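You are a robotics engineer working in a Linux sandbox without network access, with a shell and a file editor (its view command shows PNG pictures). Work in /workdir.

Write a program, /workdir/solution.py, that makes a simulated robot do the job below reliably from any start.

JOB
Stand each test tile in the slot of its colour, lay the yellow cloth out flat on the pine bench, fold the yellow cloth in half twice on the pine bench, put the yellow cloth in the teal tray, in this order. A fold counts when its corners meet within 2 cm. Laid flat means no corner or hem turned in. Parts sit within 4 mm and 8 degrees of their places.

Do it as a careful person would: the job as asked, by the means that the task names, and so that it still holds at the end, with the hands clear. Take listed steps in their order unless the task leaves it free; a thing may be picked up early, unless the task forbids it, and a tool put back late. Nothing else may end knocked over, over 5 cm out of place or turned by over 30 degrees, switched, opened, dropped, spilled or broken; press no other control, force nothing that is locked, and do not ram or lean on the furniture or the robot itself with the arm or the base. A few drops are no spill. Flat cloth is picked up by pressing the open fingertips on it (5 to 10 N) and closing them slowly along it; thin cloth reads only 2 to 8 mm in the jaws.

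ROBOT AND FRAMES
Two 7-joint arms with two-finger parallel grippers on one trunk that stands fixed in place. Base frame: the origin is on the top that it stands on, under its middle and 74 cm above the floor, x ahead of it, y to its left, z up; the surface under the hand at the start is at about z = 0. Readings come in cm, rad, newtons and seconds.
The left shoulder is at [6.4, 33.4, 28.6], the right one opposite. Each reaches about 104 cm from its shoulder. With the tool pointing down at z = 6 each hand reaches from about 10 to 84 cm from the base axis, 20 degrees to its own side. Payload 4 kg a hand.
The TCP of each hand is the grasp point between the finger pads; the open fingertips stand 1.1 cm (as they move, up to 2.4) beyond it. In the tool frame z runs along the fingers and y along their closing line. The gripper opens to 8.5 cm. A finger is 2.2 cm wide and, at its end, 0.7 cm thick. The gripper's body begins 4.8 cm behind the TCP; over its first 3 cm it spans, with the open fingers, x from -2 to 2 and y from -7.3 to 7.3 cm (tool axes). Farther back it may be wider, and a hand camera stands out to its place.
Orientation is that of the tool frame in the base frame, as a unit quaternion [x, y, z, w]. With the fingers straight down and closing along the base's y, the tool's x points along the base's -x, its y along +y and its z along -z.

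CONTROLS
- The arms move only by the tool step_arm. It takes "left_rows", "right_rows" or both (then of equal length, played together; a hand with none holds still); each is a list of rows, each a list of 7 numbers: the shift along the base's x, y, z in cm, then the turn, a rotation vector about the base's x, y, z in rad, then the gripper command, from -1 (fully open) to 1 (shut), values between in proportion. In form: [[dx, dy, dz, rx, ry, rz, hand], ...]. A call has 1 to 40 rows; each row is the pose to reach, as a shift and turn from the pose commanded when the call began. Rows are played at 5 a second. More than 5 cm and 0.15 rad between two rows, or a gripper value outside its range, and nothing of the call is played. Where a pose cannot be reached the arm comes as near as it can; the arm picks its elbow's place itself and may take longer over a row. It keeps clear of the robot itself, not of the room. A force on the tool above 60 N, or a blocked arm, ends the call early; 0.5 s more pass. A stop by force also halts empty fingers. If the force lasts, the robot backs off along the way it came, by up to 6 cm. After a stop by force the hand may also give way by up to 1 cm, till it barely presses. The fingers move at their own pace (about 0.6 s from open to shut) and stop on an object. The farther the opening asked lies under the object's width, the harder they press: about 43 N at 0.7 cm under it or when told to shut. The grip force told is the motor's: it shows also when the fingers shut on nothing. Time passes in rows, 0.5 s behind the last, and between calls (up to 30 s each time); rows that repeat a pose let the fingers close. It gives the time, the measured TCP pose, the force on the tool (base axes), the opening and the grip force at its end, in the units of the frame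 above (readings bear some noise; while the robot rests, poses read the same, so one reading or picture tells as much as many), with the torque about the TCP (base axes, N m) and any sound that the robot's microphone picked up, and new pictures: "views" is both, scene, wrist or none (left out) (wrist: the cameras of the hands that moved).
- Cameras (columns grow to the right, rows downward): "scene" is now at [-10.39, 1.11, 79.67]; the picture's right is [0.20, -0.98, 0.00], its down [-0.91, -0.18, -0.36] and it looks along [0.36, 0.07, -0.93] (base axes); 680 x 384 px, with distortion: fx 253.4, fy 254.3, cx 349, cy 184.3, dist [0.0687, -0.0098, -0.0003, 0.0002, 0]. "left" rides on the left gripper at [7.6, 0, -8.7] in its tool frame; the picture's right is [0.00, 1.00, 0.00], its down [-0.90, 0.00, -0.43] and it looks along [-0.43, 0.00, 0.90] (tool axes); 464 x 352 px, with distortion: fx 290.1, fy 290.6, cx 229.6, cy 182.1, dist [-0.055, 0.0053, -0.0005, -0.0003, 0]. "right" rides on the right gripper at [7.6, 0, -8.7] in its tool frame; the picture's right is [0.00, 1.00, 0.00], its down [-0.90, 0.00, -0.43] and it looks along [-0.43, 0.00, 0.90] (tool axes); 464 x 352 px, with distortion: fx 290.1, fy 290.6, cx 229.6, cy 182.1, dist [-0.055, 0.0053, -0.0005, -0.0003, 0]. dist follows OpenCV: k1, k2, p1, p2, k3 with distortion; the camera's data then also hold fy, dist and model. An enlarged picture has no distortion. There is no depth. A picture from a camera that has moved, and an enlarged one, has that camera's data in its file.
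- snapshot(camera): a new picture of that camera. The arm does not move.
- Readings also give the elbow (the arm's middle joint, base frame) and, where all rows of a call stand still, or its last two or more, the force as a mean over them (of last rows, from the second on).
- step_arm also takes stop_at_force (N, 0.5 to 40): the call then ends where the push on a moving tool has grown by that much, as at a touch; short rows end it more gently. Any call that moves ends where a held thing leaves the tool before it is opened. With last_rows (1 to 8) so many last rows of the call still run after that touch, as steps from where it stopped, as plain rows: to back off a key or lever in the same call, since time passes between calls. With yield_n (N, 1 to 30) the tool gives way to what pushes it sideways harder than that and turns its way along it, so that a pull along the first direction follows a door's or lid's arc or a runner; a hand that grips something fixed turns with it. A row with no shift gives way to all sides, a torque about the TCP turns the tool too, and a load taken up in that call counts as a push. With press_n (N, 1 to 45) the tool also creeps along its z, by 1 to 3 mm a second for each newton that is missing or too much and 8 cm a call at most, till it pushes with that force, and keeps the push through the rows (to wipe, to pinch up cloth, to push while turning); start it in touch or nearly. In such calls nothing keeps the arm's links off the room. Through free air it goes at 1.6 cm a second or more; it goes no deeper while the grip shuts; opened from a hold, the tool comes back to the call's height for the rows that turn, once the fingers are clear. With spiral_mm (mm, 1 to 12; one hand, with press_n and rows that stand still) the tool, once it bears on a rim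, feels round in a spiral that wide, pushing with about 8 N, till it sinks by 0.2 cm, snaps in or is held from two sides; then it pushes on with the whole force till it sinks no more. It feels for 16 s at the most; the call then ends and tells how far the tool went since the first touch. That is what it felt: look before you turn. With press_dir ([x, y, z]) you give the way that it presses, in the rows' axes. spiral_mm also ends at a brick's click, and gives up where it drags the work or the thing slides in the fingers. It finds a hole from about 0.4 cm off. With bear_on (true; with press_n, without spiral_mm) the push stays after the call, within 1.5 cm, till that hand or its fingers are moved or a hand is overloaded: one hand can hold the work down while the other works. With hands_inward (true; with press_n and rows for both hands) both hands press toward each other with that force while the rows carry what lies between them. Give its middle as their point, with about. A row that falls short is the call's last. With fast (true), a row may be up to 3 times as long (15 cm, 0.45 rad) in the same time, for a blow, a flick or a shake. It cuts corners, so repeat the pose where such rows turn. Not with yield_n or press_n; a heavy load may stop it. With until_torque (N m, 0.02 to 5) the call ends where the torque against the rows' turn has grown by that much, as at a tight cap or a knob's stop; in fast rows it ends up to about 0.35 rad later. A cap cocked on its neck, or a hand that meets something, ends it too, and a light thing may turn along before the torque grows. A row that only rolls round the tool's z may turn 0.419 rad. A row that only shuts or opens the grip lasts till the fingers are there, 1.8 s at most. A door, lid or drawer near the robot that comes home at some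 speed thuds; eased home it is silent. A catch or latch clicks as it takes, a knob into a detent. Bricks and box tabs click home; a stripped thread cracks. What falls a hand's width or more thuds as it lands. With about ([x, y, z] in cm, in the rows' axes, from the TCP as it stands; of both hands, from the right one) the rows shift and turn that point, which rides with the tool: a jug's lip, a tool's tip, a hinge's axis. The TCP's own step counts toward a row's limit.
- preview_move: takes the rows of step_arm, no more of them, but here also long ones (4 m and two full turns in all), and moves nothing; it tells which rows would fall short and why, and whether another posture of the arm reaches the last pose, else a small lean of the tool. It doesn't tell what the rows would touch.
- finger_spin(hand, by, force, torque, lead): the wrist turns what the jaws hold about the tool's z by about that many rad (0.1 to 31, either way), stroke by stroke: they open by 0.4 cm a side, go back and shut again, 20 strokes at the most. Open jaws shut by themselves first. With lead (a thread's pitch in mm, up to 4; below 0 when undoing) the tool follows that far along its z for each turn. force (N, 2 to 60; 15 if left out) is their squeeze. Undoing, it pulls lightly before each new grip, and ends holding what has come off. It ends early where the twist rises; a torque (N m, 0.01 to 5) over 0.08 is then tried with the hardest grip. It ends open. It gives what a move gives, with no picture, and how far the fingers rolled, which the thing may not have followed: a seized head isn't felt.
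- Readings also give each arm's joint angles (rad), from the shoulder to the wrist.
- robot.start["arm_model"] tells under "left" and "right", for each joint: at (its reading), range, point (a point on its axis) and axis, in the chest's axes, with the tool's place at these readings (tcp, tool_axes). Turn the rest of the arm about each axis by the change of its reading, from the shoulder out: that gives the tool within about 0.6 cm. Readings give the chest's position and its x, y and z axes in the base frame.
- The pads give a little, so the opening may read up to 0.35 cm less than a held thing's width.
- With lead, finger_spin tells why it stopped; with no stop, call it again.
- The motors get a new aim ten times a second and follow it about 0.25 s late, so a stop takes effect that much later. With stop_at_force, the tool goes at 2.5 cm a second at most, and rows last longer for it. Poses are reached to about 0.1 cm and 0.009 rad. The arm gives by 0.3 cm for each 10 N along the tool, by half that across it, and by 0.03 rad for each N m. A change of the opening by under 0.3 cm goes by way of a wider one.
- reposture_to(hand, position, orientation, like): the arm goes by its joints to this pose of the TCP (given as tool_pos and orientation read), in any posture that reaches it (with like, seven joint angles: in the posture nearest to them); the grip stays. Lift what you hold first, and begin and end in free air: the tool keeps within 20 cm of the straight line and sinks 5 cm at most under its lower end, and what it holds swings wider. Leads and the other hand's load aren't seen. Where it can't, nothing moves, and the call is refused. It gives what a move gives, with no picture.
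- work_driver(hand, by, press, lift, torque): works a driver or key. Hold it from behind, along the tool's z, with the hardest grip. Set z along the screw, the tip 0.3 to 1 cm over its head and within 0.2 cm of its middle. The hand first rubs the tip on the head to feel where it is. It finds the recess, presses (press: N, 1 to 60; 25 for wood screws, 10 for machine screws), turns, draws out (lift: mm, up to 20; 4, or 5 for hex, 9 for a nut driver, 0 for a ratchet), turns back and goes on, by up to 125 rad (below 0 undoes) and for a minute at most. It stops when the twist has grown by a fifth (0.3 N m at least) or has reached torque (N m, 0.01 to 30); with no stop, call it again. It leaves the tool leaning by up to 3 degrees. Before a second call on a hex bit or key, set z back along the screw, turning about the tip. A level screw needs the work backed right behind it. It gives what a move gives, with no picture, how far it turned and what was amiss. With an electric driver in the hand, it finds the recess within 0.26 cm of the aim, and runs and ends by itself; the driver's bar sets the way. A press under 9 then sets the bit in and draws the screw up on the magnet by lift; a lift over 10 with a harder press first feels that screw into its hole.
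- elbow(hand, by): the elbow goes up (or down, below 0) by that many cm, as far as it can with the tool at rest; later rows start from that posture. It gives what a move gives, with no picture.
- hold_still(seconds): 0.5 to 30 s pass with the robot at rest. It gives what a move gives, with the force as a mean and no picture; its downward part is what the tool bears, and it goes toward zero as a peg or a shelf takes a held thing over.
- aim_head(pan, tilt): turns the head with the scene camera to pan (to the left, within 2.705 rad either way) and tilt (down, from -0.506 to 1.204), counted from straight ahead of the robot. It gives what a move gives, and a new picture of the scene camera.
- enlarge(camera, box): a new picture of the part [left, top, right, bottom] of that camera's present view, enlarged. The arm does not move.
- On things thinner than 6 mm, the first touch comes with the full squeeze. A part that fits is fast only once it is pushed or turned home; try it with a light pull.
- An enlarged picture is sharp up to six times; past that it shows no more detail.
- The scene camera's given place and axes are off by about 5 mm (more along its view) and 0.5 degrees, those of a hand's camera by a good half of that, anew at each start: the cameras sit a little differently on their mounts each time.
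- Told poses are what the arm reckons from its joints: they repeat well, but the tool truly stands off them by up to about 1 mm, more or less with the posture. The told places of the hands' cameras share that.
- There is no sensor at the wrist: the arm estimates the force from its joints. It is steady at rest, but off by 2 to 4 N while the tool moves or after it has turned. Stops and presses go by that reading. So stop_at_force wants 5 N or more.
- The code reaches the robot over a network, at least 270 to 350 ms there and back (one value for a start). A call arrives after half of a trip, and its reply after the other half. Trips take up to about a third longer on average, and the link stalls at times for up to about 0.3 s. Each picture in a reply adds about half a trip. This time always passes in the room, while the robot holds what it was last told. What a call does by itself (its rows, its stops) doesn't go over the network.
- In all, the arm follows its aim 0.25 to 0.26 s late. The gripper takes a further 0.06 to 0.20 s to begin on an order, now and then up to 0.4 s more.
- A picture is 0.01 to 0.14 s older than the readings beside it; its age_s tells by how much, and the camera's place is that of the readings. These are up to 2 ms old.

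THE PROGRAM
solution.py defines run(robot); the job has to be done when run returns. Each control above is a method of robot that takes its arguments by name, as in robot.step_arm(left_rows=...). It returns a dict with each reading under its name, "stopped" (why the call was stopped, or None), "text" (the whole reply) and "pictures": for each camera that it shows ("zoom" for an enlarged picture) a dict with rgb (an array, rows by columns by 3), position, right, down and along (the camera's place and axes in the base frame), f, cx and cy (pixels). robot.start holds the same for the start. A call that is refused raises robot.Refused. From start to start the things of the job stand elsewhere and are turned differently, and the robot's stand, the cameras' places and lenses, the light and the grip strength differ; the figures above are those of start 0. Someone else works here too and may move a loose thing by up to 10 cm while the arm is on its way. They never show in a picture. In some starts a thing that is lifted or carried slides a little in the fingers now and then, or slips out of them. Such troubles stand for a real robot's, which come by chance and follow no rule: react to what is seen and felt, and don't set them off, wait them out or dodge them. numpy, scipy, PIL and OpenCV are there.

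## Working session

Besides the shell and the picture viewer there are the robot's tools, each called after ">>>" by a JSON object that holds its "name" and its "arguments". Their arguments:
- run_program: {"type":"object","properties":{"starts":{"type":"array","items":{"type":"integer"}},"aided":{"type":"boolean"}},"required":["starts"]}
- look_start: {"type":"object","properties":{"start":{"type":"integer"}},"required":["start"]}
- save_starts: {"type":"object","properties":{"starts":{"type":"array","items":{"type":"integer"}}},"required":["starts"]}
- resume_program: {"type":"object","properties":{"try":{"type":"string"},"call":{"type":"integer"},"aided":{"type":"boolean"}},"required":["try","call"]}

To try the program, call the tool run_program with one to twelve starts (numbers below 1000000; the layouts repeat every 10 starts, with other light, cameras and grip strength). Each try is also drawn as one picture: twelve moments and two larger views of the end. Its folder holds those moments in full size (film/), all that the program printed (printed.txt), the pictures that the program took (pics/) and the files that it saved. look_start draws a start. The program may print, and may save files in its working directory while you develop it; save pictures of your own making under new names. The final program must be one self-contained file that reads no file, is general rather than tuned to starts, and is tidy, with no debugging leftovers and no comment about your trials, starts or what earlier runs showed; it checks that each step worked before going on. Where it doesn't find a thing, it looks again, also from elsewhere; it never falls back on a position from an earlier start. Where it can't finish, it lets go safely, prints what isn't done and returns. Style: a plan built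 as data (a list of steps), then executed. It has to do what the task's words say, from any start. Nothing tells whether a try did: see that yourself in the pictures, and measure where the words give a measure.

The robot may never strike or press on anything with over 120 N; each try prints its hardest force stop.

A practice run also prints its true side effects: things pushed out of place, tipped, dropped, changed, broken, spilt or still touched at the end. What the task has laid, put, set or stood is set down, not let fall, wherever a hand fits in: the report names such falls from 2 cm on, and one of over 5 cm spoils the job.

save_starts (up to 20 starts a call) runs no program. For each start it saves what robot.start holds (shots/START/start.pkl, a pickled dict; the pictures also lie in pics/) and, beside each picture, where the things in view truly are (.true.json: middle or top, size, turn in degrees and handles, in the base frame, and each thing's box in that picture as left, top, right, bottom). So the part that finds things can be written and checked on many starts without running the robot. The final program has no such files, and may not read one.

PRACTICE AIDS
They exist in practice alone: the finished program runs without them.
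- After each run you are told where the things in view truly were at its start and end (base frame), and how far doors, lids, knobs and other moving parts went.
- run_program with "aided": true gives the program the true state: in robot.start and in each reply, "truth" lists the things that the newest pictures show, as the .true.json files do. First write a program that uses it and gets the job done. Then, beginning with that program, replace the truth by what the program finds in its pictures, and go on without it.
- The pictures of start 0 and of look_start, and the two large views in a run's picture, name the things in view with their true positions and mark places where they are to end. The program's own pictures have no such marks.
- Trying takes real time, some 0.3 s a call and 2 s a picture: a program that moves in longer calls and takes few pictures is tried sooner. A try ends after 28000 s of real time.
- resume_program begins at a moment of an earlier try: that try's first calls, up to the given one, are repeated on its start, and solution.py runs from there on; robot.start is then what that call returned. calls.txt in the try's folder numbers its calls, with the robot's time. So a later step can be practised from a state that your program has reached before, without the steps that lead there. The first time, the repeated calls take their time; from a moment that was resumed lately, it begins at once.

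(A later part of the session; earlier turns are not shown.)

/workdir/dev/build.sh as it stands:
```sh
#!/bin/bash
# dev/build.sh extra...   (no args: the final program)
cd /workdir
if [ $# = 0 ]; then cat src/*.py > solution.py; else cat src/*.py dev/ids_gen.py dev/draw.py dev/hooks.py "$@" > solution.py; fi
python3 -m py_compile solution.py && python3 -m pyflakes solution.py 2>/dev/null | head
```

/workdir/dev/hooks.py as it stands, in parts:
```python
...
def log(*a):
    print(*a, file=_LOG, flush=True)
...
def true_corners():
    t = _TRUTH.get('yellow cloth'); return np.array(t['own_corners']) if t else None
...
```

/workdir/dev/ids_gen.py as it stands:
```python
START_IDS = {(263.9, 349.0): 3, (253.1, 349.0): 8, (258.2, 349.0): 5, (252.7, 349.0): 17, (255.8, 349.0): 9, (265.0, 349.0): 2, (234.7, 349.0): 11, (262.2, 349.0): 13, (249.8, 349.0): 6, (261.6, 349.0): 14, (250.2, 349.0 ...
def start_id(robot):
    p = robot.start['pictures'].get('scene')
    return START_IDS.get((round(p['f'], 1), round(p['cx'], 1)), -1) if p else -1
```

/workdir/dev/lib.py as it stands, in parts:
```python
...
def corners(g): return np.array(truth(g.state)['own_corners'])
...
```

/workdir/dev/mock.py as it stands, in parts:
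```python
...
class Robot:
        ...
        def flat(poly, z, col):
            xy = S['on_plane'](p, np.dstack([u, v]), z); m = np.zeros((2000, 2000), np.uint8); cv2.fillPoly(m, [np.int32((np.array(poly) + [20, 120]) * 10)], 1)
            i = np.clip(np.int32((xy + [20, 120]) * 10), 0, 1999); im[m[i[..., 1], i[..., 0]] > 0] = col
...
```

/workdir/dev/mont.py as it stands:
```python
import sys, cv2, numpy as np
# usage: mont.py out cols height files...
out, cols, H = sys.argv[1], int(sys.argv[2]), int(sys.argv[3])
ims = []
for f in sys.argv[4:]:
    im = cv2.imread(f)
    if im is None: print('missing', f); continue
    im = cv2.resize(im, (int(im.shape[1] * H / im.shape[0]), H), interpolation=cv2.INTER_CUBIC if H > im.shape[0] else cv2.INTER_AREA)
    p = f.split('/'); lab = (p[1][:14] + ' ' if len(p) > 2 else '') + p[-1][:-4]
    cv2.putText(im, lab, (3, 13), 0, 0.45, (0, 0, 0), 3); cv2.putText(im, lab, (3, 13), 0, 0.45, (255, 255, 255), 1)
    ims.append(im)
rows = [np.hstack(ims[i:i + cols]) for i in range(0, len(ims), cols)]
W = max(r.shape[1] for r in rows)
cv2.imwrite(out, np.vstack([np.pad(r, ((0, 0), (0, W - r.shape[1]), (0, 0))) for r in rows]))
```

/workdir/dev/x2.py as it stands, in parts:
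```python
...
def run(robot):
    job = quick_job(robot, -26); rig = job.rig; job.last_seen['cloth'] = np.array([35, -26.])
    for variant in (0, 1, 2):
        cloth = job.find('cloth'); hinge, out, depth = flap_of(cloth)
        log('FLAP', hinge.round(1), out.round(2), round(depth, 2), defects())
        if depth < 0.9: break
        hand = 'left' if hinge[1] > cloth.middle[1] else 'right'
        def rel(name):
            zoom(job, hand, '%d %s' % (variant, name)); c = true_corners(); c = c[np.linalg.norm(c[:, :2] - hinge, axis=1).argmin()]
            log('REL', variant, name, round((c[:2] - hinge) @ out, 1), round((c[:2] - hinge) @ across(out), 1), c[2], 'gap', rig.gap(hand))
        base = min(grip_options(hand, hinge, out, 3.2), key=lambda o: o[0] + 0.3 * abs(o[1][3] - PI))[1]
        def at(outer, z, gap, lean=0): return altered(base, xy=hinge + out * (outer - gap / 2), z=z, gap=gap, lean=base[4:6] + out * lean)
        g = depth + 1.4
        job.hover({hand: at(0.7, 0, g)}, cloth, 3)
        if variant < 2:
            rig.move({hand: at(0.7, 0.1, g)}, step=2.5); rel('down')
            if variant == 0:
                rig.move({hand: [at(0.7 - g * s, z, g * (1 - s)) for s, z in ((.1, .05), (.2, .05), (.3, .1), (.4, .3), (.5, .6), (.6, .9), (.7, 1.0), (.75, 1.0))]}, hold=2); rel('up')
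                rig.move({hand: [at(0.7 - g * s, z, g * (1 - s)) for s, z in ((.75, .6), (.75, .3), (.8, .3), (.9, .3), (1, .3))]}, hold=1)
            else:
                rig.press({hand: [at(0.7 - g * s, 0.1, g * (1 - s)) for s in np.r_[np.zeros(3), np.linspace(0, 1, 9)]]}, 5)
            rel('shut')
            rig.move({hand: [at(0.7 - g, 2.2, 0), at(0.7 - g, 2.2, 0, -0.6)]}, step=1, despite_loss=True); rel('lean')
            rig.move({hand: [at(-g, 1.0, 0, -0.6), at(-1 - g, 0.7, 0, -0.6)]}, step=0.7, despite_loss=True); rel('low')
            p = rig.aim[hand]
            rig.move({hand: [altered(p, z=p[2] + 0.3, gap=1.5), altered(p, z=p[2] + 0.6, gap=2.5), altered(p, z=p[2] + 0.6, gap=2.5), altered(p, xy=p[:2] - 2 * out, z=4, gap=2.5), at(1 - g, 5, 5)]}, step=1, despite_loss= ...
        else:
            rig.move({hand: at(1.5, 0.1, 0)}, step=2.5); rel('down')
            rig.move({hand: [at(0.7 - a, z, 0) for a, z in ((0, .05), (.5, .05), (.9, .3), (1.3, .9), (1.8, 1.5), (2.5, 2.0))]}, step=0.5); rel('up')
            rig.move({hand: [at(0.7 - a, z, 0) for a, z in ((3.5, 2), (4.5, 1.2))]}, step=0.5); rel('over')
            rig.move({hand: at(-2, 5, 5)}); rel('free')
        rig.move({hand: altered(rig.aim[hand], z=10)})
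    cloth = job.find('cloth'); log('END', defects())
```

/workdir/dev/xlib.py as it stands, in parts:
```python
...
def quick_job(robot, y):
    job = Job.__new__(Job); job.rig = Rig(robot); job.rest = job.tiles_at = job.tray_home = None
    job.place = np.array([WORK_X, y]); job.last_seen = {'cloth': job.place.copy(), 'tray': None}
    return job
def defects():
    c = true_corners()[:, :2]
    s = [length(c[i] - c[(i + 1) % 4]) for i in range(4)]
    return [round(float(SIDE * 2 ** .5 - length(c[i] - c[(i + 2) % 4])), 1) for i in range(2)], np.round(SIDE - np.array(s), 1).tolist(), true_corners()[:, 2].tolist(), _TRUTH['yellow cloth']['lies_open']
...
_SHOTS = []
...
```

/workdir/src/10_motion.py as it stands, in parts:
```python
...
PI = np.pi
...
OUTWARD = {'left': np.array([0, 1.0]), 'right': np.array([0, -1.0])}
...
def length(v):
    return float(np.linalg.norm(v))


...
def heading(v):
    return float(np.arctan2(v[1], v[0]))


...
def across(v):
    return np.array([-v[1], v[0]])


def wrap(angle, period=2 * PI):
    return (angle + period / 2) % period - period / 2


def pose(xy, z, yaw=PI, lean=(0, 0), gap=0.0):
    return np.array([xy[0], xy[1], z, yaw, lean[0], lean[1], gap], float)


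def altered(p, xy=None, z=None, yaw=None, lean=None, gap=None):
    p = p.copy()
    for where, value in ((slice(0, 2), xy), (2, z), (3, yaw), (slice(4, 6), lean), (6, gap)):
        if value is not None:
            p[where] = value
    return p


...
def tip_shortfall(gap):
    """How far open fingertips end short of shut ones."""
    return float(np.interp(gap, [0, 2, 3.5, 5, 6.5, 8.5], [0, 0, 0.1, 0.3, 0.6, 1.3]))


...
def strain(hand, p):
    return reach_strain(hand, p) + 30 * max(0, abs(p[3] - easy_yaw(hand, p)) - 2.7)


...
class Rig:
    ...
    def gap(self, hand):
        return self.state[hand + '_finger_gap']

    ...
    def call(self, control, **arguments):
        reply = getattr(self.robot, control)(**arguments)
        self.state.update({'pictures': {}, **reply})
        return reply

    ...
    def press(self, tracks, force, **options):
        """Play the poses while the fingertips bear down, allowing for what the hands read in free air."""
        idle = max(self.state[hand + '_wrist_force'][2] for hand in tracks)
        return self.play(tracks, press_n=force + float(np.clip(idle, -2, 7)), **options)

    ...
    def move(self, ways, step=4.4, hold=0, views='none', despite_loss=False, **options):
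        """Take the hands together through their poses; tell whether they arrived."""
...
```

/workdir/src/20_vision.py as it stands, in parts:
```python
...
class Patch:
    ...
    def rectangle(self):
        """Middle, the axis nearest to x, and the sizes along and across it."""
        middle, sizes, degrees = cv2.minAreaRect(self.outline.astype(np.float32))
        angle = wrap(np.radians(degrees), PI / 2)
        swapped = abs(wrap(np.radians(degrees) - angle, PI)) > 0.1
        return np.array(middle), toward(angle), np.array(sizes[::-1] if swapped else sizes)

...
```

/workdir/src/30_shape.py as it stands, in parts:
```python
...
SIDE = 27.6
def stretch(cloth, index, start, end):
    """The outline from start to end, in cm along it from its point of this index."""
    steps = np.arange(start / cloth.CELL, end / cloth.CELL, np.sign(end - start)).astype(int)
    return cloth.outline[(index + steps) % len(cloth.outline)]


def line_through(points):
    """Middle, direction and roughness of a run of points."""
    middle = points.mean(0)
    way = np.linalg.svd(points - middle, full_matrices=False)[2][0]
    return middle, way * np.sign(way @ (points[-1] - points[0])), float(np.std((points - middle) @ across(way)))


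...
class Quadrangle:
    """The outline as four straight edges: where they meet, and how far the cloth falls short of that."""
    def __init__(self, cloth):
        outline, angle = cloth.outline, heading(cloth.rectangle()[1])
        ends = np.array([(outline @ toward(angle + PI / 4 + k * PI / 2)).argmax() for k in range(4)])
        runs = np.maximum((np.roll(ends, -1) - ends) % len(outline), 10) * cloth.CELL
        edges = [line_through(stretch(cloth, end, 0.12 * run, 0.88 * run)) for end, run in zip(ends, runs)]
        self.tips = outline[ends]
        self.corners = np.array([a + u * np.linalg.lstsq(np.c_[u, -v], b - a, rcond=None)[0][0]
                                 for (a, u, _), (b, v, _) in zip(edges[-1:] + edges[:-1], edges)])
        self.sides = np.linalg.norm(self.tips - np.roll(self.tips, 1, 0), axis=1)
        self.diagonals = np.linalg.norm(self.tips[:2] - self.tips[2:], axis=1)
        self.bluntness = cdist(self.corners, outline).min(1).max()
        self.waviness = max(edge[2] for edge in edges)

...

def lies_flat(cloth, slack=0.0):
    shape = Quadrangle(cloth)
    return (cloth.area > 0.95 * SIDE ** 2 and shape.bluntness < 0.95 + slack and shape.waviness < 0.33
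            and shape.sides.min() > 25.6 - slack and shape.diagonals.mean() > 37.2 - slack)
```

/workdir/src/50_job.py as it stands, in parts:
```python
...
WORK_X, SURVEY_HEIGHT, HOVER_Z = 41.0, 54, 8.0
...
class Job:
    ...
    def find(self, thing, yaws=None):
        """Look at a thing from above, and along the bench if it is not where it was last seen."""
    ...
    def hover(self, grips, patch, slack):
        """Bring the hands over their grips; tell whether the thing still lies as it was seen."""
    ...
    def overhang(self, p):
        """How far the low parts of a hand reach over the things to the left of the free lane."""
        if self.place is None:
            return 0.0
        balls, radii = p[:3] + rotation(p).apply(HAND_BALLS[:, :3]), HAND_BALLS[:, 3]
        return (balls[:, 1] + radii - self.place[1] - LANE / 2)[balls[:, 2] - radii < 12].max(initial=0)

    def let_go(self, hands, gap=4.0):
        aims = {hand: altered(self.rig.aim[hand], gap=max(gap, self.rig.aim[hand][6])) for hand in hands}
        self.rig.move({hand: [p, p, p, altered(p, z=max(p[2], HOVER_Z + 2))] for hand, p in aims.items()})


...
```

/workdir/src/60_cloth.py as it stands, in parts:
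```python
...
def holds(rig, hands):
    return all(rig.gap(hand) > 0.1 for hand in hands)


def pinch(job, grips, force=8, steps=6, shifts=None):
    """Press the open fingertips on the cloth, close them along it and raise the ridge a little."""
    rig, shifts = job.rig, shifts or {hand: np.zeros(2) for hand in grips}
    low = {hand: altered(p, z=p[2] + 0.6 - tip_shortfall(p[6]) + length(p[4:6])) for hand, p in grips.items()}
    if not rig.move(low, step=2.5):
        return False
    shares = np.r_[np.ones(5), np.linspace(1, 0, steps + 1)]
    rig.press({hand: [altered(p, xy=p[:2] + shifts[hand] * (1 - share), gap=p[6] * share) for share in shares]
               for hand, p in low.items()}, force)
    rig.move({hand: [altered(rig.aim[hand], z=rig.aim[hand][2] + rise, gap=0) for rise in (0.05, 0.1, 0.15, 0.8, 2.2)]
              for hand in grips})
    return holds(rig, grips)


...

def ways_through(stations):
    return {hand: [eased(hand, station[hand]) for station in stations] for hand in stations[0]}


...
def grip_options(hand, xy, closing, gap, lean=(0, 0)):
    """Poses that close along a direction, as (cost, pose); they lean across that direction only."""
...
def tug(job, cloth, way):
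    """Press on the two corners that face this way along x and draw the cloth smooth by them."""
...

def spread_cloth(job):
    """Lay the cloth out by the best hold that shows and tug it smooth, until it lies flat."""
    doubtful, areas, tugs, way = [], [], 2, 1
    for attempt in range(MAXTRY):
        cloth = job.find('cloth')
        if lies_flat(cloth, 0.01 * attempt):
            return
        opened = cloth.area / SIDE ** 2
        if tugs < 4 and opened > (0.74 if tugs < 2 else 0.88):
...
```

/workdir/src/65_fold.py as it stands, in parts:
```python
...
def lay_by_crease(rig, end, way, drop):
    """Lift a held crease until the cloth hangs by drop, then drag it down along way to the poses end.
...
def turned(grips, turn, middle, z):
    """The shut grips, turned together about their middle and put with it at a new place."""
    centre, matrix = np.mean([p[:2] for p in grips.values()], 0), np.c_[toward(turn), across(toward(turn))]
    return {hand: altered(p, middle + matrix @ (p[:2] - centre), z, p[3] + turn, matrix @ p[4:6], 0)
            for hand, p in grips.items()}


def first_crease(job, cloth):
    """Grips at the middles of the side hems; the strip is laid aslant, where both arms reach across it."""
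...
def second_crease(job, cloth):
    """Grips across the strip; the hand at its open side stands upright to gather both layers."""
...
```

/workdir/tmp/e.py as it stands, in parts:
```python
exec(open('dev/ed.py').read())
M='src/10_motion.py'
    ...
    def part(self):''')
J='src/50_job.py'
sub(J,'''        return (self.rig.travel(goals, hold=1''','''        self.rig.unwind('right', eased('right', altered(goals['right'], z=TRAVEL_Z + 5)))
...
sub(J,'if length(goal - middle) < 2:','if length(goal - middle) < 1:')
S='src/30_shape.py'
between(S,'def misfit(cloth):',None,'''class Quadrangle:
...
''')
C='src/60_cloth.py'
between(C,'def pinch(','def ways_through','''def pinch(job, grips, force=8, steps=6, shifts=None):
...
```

View /workdir/tmp/a.png

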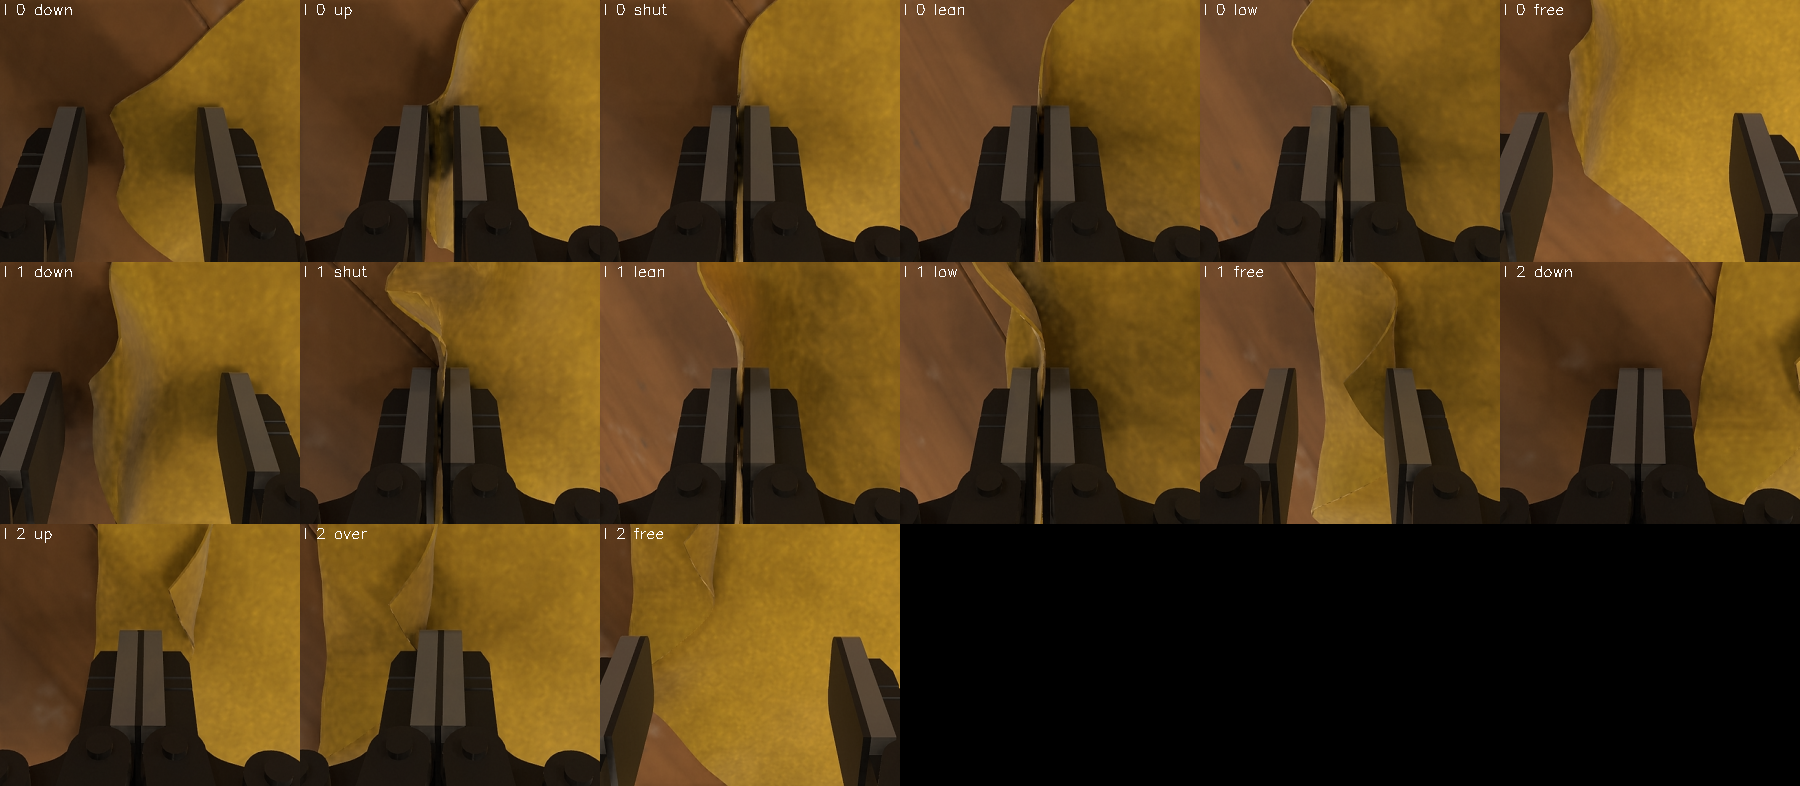

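```bash
cd /workdir
python3 - <<'E'
s=open('dev/x2.py').read()
a=s.index("        g = depth + 1.4"); b=s.index("    cloth = job.find('cloth'); log('END'")
s=s[:a]+'''        g = 3.0
        job.hover({hand: at(0.7, 0, g)}, cloth, 3)
        rig.move({hand: at(0.7, 0.1, g)}, step=2.5)
        rig.move({hand: [at(0.7 - g * s, z, g * (1 - s)) for s, z in ((.1, .05), (.2, .05), (.3, .1), (.4, .3), (.5, .6), (.6, .9), (.7, 1.0), (.75, 1.0), (.75, 1.0), (.75, .6), (.75, .3), (.8, .3), (.9, .3), (1, .3), (1, .3))]})
        rel('shut')
        rig.move({hand: [at(0.7 - g, 2.2, 0), at(0.7 - g, 2.2, 0, -0.6), at(-g, 1.0, 0, -0.6), at(-1 - g, 0.6, 0, -0.6), at(-1.3 - g, 0.4, 0)]}, step=0.9, despite_loss=True); rel('low')
        rig.press({hand: [altered(at(-1.3 - g + 5.5 * s, 0, 5.5 * s), z=rig.aim[hand][2]) for s in np.r_[np.zeros(4), np.linspace(0, 1, 8), 1]]}, 8); rel('open')
        rig.move({hand: altered(rig.aim[hand], z=5)}, despite_loss=True); rel('free')
        rig.move({hand: altered(rig.aim[hand], z=10)})
'''+s[b:]
s=s.replace("if depth < 0.9: break","if depth < 0.9: break\n        if variant == 2: tug(job, cloth, -1); break")
open('dev/x2.py','w').write(s)
E
dev/build.sh dev/xlib.py dev/x2.py
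```

```text
(no output)
```

>>> {"name": "resume_program", "arguments": {"try": "019_start4", "call": 52, "aided": true}}

```text
start 4: the program ran to its end; ended at 213 s after 15 calls; force stops 0; side effects: none; picture: runs/034_start4/film.png
truly, at the start (base frame, cm): curing rest middle [37.9, -75.8, 2.3], turned 92.0 degrees; green test tile middle [35.6, -88.8, 3.9], turned 92.0 degrees; red test tile middle [46.8, -88.4, 3.9], turned 92.0 degrees; cream test tile middle [30.0, -89.1, 3.9], turned 92.0 degrees; blue test tile middle [41.2, -88.6, 3.9], turned 92.0 degrees; yellow cloth middle [23.9, -29.1, 1.7], its own corners [[25.1, -27.3, 1.4], [36.3, -29.6, 1.0], [19.9, -35.1, 0.1], [12.4, -24.5, 0.1]], 28% lying open; pine bench top [17.0, -39.2, 0.0], turned -90.0 degrees; linen tray top [45.7, -33.0, 0.4], turned 88.0 degrees; curing leaflet middle [5.8, -74.9, 13.3], turned 104.0 degrees; blue work shorts middle [40.1, 1.9, 3.4], its own corners (two of the hem, then the upper outer ends) [[44.7, 0.9, 0.1], [43.8, 13.8, 0.1], [33.4, 13.7, 0.6], [30.8, -1.1, 0.2]], the middle of its top edge [38.1, 9.5, 0.1], 18% lying open; curing board middle [38.1, -81.7, 0.5], turned 92.0 degrees
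truly, at the end (base frame, cm): curing rest middle [37.9, -75.8, 2.3], turned 92.0 degrees; red test tile middle [46.8, -88.4, 3.9], turned 92.0 degrees; blue test tile middle [41.2, -88.6, 3.9], turned 92.0 degrees; yellow cloth middle [33.9, -25.5, 0.1], its own corners [[46.5, -11.2, 0.1], [48.1, -38.4, 0.1], [21.2, -39.3, 0.2], [19.5, -12.4, 0.1]], 99% lying open; pine bench top [17.0, -39.2, 0.0], turned -90.0 degrees; linen tray top [45.7, -57.0, 0.4], turned 89.0 degrees; blue work shorts middle [40.1, 1.9, 3.4], its own corners (two of the hem, then the upper outer ends) [[44.7, 0.9, 0.1], [43.8, 13.8, 0.1], [33.4, 13.7, 0.6], [30.8, -1.1, 0.2]], the middle of its top edge [38.1, 9.5, 0.1], 18% lying open; folded blue shorts middle [33.9, 44.5, 2.4], turned 91.0 degrees; folded blue shorts middle [34.7, 44.8, 0.8], turned 89.0 degrees
```

```bash
cd /workdir; d=$(ls -d runs/* | tail -1); echo $d; grep -E "^(FLAP|REL|END|Trace)|STOP" $d/log.txt | cut -c1-220; python3 dev/mont.py tmp/a.png 3 300 $d/shots.png $d/c0*.png
```

```text
runs/034_start4
FLAP [ 21.4 -12.9] [-0.77  0.64] 1.64 ([1.3, 2.9], [0.6, 0.5, 2.2, 2.6], [0.1, 0.1, 0.2, 0.1], 0.98)
REL 0 shut -2.7 0.8 0.0 gap 0.2
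REL 0 low -3.2 0.7 0.1 gap 0.2
REL 0 open 2.0 0.8 0.0 gap 5.56
REL 0 free 1.8 0.8 0.1 gap 5.52
FLAP [ 21.7 -38.9] [-0.47 -0.88] 0.84 ([1.2, 0.4], [0.4, 0.7, 0.6, 0.6], [0.1, 0.1, 0.2, 0.1], 0.99)
END ([1.2, 0.4], [0.4, 0.7, 0.6, 0.6], [0.1, 0.1, 0.2, 0.1], 0.99)
```

View /workdir/tmp/a.png

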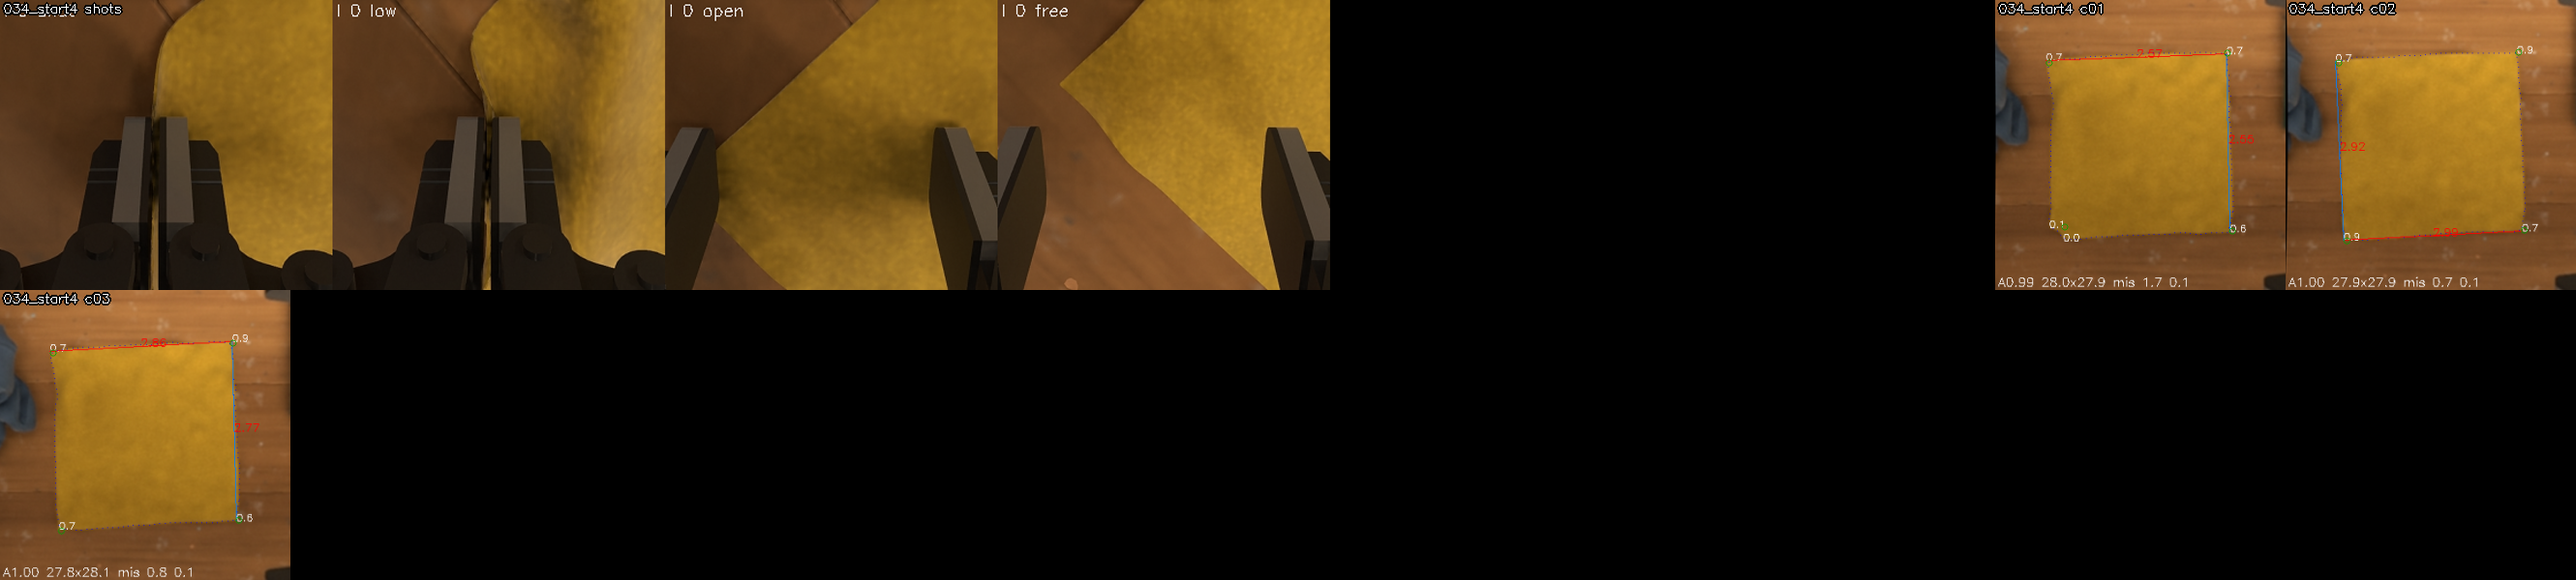

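```bash
cd /workdir
cat dev/ed.py; python3 - <<'E'
exec(open('dev/ed.py').read())
import re
p='src/30_shape.py'; s=open(p).read()
s=s.replace('''        self.bluntness = cdist(self.corners, outline).min(1).max()
''','''        self.shortfalls = cdist(self.corners, outline)
        self.bluntness = self.shortfalls.min(1).max()
''')
s=s.replace('''def lies_flat(''','''def tucked_corner(cloth):
    """The middle of the edge at which the bluntest corner is turned in, and the way outward from it."""
    shape = Quadrangle(cloth)
    k = shape.shortfalls.min(1).argmax()
    middle, way, _ = line_through(stretch(cloth, shape.shortfalls[k].argmin(), -1.2, 1.2))
    return middle + way * ((shape.corners[k] - middle) @ way), -across(way)


def lies_flat(''')
open(p,'w').write(s)

p='src/60_cloth.py'; s=open(p).read()
a=s.index('def pinch('); b=s.index('def ways_through')
s=s[:a]+'''def pinch(job, grips, force=9, steps=7, shifts=None, shut=0.0):
    """Press the open fingertips on the cloth, close them along it and raise the ridge a little."""
    rig, shifts = job.rig, shifts or {hand: np.zeros(2) for hand in grips}
    low = {hand: altered(p, z=p[2] + 0.6 - tip_shortfall(p[6]) + length(p[4:6])) for hand, p in grips.items()}
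    if not rig.move(low, step=2.5):
        return False
    shares = np.r_[np.zeros(5), np.linspace(0, 1, steps + 1)]
    rig.press({hand: [altered(p, xy=p[:2] + shifts[hand] * share, gap=p[6] + (shut - p[6]) * share) for share in shares]
               for hand, p in low.items()}, force)
    rig.move({hand: [altered(rig.aim[hand], z=rig.aim[hand][2] + rise, gap=shut) for rise in (0.05, 0.1, 0.15, 0.8, 2.2)]
              for hand in grips}, despite_loss=True)
    return holds(rig, grips)


def unpinch(job, grips):
    """Undo a pinch: press the fingertips on the cloth again and open them along it."""
    rig = job.rig
    if rig.move({hand: altered(rig.aim[hand], z=0.6 + length(rig.aim[hand][4:6])) for hand in grips}, step=1.5, despite_loss=True):
        rig.press({hand: [altered(rig.aim[hand], gap=(p[6] + 1) * share) for share in np.r_[np.zeros(4), np.linspace(0, 1, 8)]]
                   for hand, p in grips.items()}, 8)
    job.let_go(grips)


def scoop(rig, grips, outward):
    """Close the outer fingers on a folded edge and rise with it, so that it stands up in the jaws."""
    def stage(p, closed, rise):
        return altered(p, xy=p[:2] - outward * p[6] * closed / 2, z=p[2] + rise, gap=p[6] * (1 - closed))

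    if not rig.move(grips, step=2.5):
        return False
    path = ((0.11, 0), (0.22, 0), (0.33, 0.05), (0.44, 0.25), (0.55, 0.6), (0.66, 0.9), (0.77, 0.9), (0.77, 0.9),
            (0.77, 0.5), (0.77, 0.2), (0.88, 0.2), (1, 0.2), (1, 0.2))
    rig.move({hand: [stage(p, *step) for step in path] for hand, p in grips.items()}, despite_loss=True)
    return holds(rig, grips)


def take(job, patch, grips, slack, *pinching):
    """Hover over the grips and, if the cloth still lies there, pinch it; tell whether the hands hold it."""
    if not job.hover(grips, patch, slack):
        return False
    if pinch(job, grips, *pinching):
        return True
    unpinch(job, grips)
    return False


'''+s[b:]
a=s.index('def spread_cloth(')
s=s[:a]+'''def untuck(job, cloth):
    """Stand up the edge at a corner that is turned under, swing that corner out and stroke it flat."""
    rig, (edge, outward) = job.rig, tucked_corner(cloth)
    _, hand, grip = min(((cost + strain(hand, altered(p, lean=p[4:6] - 0.6 * outward)) + 0.3 * job.overhang(p)
                          - 0.1 * (edge - cloth.middle) @ OUTWARD[hand], hand, p)
                         for hand in HANDS for cost, p in grip_options(hand, edge - 0.8 * outward, outward, 3.0)),
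                        key=lambda option: option[0])
    floor = length(grip[4:6])

    def station(out, z, lean=0.0, gap=0.0):
        return altered(grip, edge + out * outward, floor + z, lean=grip[4:6] + lean * outward, gap=gap)

    if job.hover({hand: grip}, cloth, 1.0) and scoop(rig, {hand: altered(grip, z=floor + 0.1)}, outward):
        rig.move({hand: [station(-2.3, 2.2), station(-2.3, 2.2, -0.6), station(-3, 1, -0.6), station(-4, 0.6, -0.6),
                         station(-4.3, 0.4)]}, step=0.9, despite_loss=True)
        rig.press({hand: [station(gap - 4.3, 0.4, gap=gap) for gap in np.r_[np.zeros(4), np.linspace(0, 5.5, 8), 5.5]]}, 8)
    job.let_go([hand])


'''+s[a:]
open(p,'w').write(s)

p='src/50_job.py'; s=open(p).read()
s=s.replace("z=max(p[2], HOVER_Z + 2))] for hand, p in aims.items()})","z=max(p[2], HOVER_Z + 2))] for hand, p in aims.items()},\n                      despite_loss=True)")
open(p,'w').write(s)
E
cat > dev/x2.py <<'E'
MAXTRY, FOLD2_INSET = 10, 2.4
def zoom(job, hand, name, box=(140, 120, 320, 280)):
    r = job.rig.call('enlarge', camera=hand, box=list(box)); im = cv2.resize(r['pictures']['zoom']['rgb'], (315, 280), interpolation=cv2.INTER_AREA)
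    cv2.putText(im, hand[0] + ' ' + name, (3, 14), 0, 0.5, (255, 255, 255), 1); _SHOTS.append(im); n = 6
    rows = [np.hstack((_SHOTS[i:i + n] + [_SHOTS[0] * 0] * n)[:n]) for i in range(0, len(_SHOTS), n)]
    cv2.imwrite('shots.png', np.vstack(rows)[..., ::-1])
ROLE = {}
def offs(name, way, job):
    c = true_corners(); F = np.c_[way, across(way)]; gaps = [job.rig.gap(h) for h in HANDS]
    if 'bottom' not in ROLE:
        i, o = np.flatnonzero(ROLE['inner']), np.flatnonzero(~ROLE['inner'])
        log('OFF', name, gaps, [((c[o[np.linalg.norm(c[o] - c[k], axis=1).argmin()], :2] - c[k, :2]) @ F).round(1).tolist() for k in i], c[:, 2].tolist())
    else:
        o = [int(np.flatnonzero((ROLE['bottom'] == b) & (ROLE['inner'] == i))[0]) for b, i in ((1, 0), (1, 1), (0, 1), (0, 0))]
        log('OFF', name, gaps, 'BO BI TI TO', np.c_[(c[o, :2] - c[:, :2].mean(0)) @ F, c[o, 2]].round(1).tolist(), 'spread %.1f' % cdist(c, c).max())
def make_release(job, z):
    def release(rig, hands, way):
        offs('laid', way, job); now = {hand: rig.aim[hand] for hand in hands}
        def st(p, on, zz, gap): return altered(p, xy=p[:2] + way * on, z=zz + length(p[4:6]), gap=gap)
        rig.move({h: [st(p, 0.5, z + 0.2, p[6]), st(p, 1.0, z, 1.5), st(p, 1.5, z, 3), st(p, 2.0, z, 3), st(p, 2, z, 3)] for h, p in now.items()}, despite_loss=True); offs('opened', way, job)
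        if 'bottom' in ROLE: zoom(job, 'right', 'opened')
        rig.move({h: st(p, 5, z, 3) for h, p in now.items()}, step=0.6); offs('pushed', way, job)
        rig.move({h: st(p, 5, 6, 3) for h, p in now.items()}); offs('up', way, job)
        zoom(job, 'right', 'up', (100, 40, 360, 270))
    return release
def run(robot):
    global release
    job = quick_job(robot, -26); rig = job.rig; job.last_seen['cloth'] = np.array([35, -26.]); job.tray_home = np.array([45.7, -33.]); job.last_seen['tray'] = np.array([45.7, -57])
    untuck(job, job.find('cloth'))
    cloth = job.find('cloth'); log('END', defects())
    grips, axis, way, place, _ = first_crease(job, cloth); place = place - [0, 2.5]
    ROLE['inner'] = (true_corners()[:, :2] - cloth.middle) @ axis > 0
    release = make_release(job, 0.5)
    take(job, cloth, grips, 2, 9, 10)
    lay_by_crease(rig, turned(grips, wrap(heading(way) - heading(axis)), place + way * (SIDE / 4 - 2.25), 1.0), way, SIDE / 2 - 2.25)
    job.last_seen['cloth'] = place; cloth = job.find('cloth')
    grips, axis, way, place, _ = second_crease(job, cloth)
    ROLE['bottom'] = (true_corners()[:, :2] - cloth.middle) @ axis > 0
    release = make_release(job, 0.9)
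    job.hover(grips, cloth, 2); zoom(job, 'right', 'hover', (100, 40, 360, 270)); zoom(job, 'left', 'hover', (100, 40, 360, 270))
    pinch(job, grips, 9, 10, None, 0.4); offs('pinched', axis, job); zoom(job, 'right', 'pinched'); zoom(job, 'left', 'pinched')
    rig.move({h: altered(rig.aim[h], z=5.5) for h in HANDS}, step=1.5, despite_loss=True); offs('z5', axis, job); zoom(job, 'right', 'z5')
    end = turned(grips, wrap(heading(way) - heading(axis)), place + way * (SIDE / 4 - 2.5), 1.0)
    lay_by_crease(rig, {h: altered(p, gap=0.4) for h, p in end.items()}, way, SIDE / 2 - 2.5)
    job.last_seen['cloth'] = place; cloth = job.find('cloth')
    middle, axis, sizes = cloth.rectangle(); side, half = across(axis), sizes[1] / 2; edge = middle + axis * (sizes[0] / 2 - 0.9)
    grips = {'left': pose(edge + side * (half - 2.0), 0.9, heading(side) + PI, side * 0.3 + axis * 0.2, 3.0),
             'right': pose(edge - side * (half - 2.0), 0.65, heading(side), axis * 0.2 - side * 0.05, 3.0)}
    job.hover(grips, cloth, 3); zoom(job, 'right', 'hover', (100, 40, 360, 270)); zoom(job, 'left', 'hover', (100, 40, 360, 270))
    scoop(rig, grips, axis); offs('scooped', axis, job); zoom(job, 'right', 'scooped'); zoom(job, 'left', 'scooped')
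    held = dict(rig.aim)
    rig.move({h: [altered(p, xy=p[:2] + axis * on, z=z) for on, z in ((0.5, 3.5), (2, 6), (8, 7), (13, 3), (15, 1.2))] for h, p in held.items()}, step=1.3, despite_loss=True)
    offs('dragged', axis, job); zoom(job, 'right', 'dragged')
    job.let_go(HANDS, 2.4); offs('end', axis, job)
E
dev/build.sh dev/xlib.py dev/x2.py
```

```text
def sub(path, old, new):
    s=open(path).read(); assert s.count(old)==1, (path, old[:50], s.count(old)); open(path,'w').write(s.replace(old,new))
def between(path, start, end, new):
    s=open(path).read(); i=s.index(start); j=s.index(end,i) if end else len(s); open(path,'w').write(s[:i]+new+s[j:])
```

>>> {"name": "resume_program", "arguments": {"try": "019_start4", "call": 52, "aided": true}}

```text
start 4: the program ran to its end; ended at 324 s after 52 calls; force stops 0; side effects: none; picture: runs/035_start4/film.png
truly, at the start (base frame, cm): curing rest middle [37.9, -75.8, 2.3], turned 92.0 degrees; green test tile middle [35.6, -88.8, 3.9], turned 92.0 degrees; red test tile middle [46.8, -88.4, 3.9], turned 92.0 degrees; cream test tile middle [30.0, -89.1, 3.9], turned 92.0 degrees; blue test tile middle [41.2, -88.6, 3.9], turned 92.0 degrees; yellow cloth middle [23.9, -29.1, 1.7], its own corners [[25.1, -27.3, 1.4], [36.3, -29.6, 1.0], [19.9, -35.1, 0.1], [12.4, -24.5, 0.1]], 28% lying open; pine bench top [17.0, -39.2, 0.0], turned -90.0 degrees; linen tray top [45.7, -33.0, 0.4], turned 88.0 degrees; curing leaflet middle [5.8, -74.9, 13.3], turned 104.0 degrees; blue work shorts middle [40.1, 1.9, 3.4], its own corners (two of the hem, then the upper outer ends) [[44.7, 0.9, 0.1], [43.8, 13.8, 0.1], [33.4, 13.7, 0.6], [30.8, -1.1, 0.2]], the middle of its top edge [38.1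, 9.5, 0.1], 18% lying open; curing board middle [38.1, -81.7, 0.5], turned 92.0 degrees
truly, at the end (base frame, cm): curing rest middle [37.9, -75.8, 2.3], turned 92.0 degrees; green test tile middle [35.6, -88.8, 3.9], turned 92.0 degrees; cream test tile middle [30.0, -89.1, 3.9], turned 92.0 degrees; yellow cloth middle [36.2, -34.4, 0.7], its own corners [[27.6, -38.1, 0.2], [27.8, -37.9, 0.1], [32.5, -38.3, 0.1], [30.9, -37.4, 0.4]], 27% lying open; pine bench top [17.0, -39.2, 0.0], turned -90.0 degrees; linen tray top [45.7, -57.0, 0.4], turned 89.0 degrees; teal tray middle [45.7, -57.0, 1.3], turned 89.0 degrees; blue work shorts middle [40.5, 2.3, 3.3], its own corners (two of the hem, then the upper outer ends) [[44.8, 1.2, 0.1], [43.7, 14.3, 0.1], [33.3, 13.8, 0.5], [31.0, -1.0, 0.2]], the middle of its top edge [38.1, 9.7, 0.1], 18% lying open; curing board middle [38.1, -81.7, 0.5], turned 92.0 degrees
```

```bash
cd /workdir; d=$(ls -d runs/* | tail -1); echo $d; grep -E "^(OFF|END|Trace|== cloth)|STOP" $d/log.txt | cut -c1-220; cp $d/shots.png tmp/a.png
```

```text
runs/035_start4
== cloth 1 t 179.5 [ 34.4 -25.4] [28.  27.9] misfit [1.68 0.11] open 0.98 sides [27.0, 27.1, 25.4, 25.0] diag 37.7 36.2 z [0.1, 0.1, 0.2, 0.1]
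== cloth 2 t 208.1 [ 31.4 -22.6] [28.  28.1] misfit [1.66 0.12] open 0.98 sides [27.2, 26.9, 26.6, 26.5] diag 37.8 38.0 z [0.1, 0.1, 0.2, 0.1]
END ([1.2, 1.1], [0.4, 0.7, 1.0, 1.1], [0.1, 0.1, 0.2, 0.1], 0.98)
OFF laid [0.2, 0.2] [[-0.6, -0.7], [0.5, -0.3]] [0.1, 0.1, 0.5, 0.1]
OFF opened [3.0, 3.0] [[-0.3, -0.5], [0.1, 0.1]] [0.1, 0.1, 0.6, 0.1]
OFF pushed [3.0, 3.0] [[-0.3, -0.5], [-0.1, 0.2]] [0.1, 0.1, 0.5, 0.1]
OFF up [3.0, 3.0] [[-0.3, -0.5], [-0.1, 0.2]] [0.1, 0.1, 0.5, 0.1]
== cloth 3 t 256.8 [ 43.1 -24.2] [28.4 14.4] misfit [1.5 0.1] open 0.51 sides [27.7, 0.4, 27.1, 0.6] diag 27.6 27.2 z [0.1, 0.1, 0.5, 0.1]
OFF pinched [0.32, 0.4] BO BI TI TO [[11.3, 0.2, 0.4], [11.6, 0.3, 0.1], [-11.8, -0.1, 0.1], [-11.2, -0.3, 0.1]] spread 23.4
OFF z5 [0.32, 0.4] BO BI TI TO [[9.5, 0.1, 0.4], [9.8, 0.2, 0.1], [-9.9, -0.1, 0.1], [-9.4, -0.3, 0.1]] spread 19.7
#33 283.5 lay_by_crease/carry l[13.42, -26.8, 14.71, 4.71, 0.6, 0.35] g0.32 F1 r[13.32, -37.11, 14.81, 1.57, 0.6, -0.0] g0.40 F1 [[14.0, -33.2, 0.1], [14.9, -32.8, 0.1], [18.1, -33.0, 1.0], [13.9, -33.3, 0.9]] STOP stopp
OFF laid [0.36, 0.4] BO BI TI TO [[2.7, -1.3, 0.1], [-1.5, 0.4, 0.1], [-1.9, 0.5, 0.2], [0.9, 0.4, 0.7]] spread 4.9
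OFF opened [3.0, 3.0] BO BI TI TO [[2.7, -1.3, 0.1], [-1.6, 0.3, 0.1], [-2.0, 0.5, 0.2], [0.8, 0.4, 0.6]] spread 5.0
OFF pushed [3.0, 3.0] BO BI TI TO [[2.8, -1.3, 0.1], [-1.6, 0.3, 0.1], [-1.9, 0.5, 0.2], [0.9, 0.4, 0.6]] spread 5.0
OFF up [3.0, 3.0] BO BI TI TO [[2.8, -1.3, 0.1], [-1.6, 0.3, 0.1], [-1.9, 0.5, 0.2], [0.9, 0.4, 0.6]] spread 5.0
== cloth 4 t 300.6 [ 25.3 -30.4] [14.7 14.4] misfit [1.26 0.4 ] open 0.26 sides [0.4, 4.7, 2.6, 2.8] diag 5.0 2.6 z [0.2, 0.1, 0.1, 0.6]
OFF scooped [0.28, 0.36] BO BI TI TO [[3.2, -0.0, 0.1], [-1.7, -0.4, 0.1], [-2.2, -0.5, 0.2], [0.8, 0.9, 0.4]] spread 5.4
OFF dragged [0.24, 0.2] BO BI TI TO [[2.7, 0.6, 0.1], [-1.7, -0.6, 0.1], [-1.9, -0.9, 0.2], [0.9, 0.9, 0.4]] spread 4.9
OFF end [2.36, 2.4] BO BI TI TO [[2.8, 0.6, 0.1], [-1.8, -0.6, 0.1], [-1.9, -0.9, 0.2], [0.9, 0.9, 0.4]] spread 4.9
```

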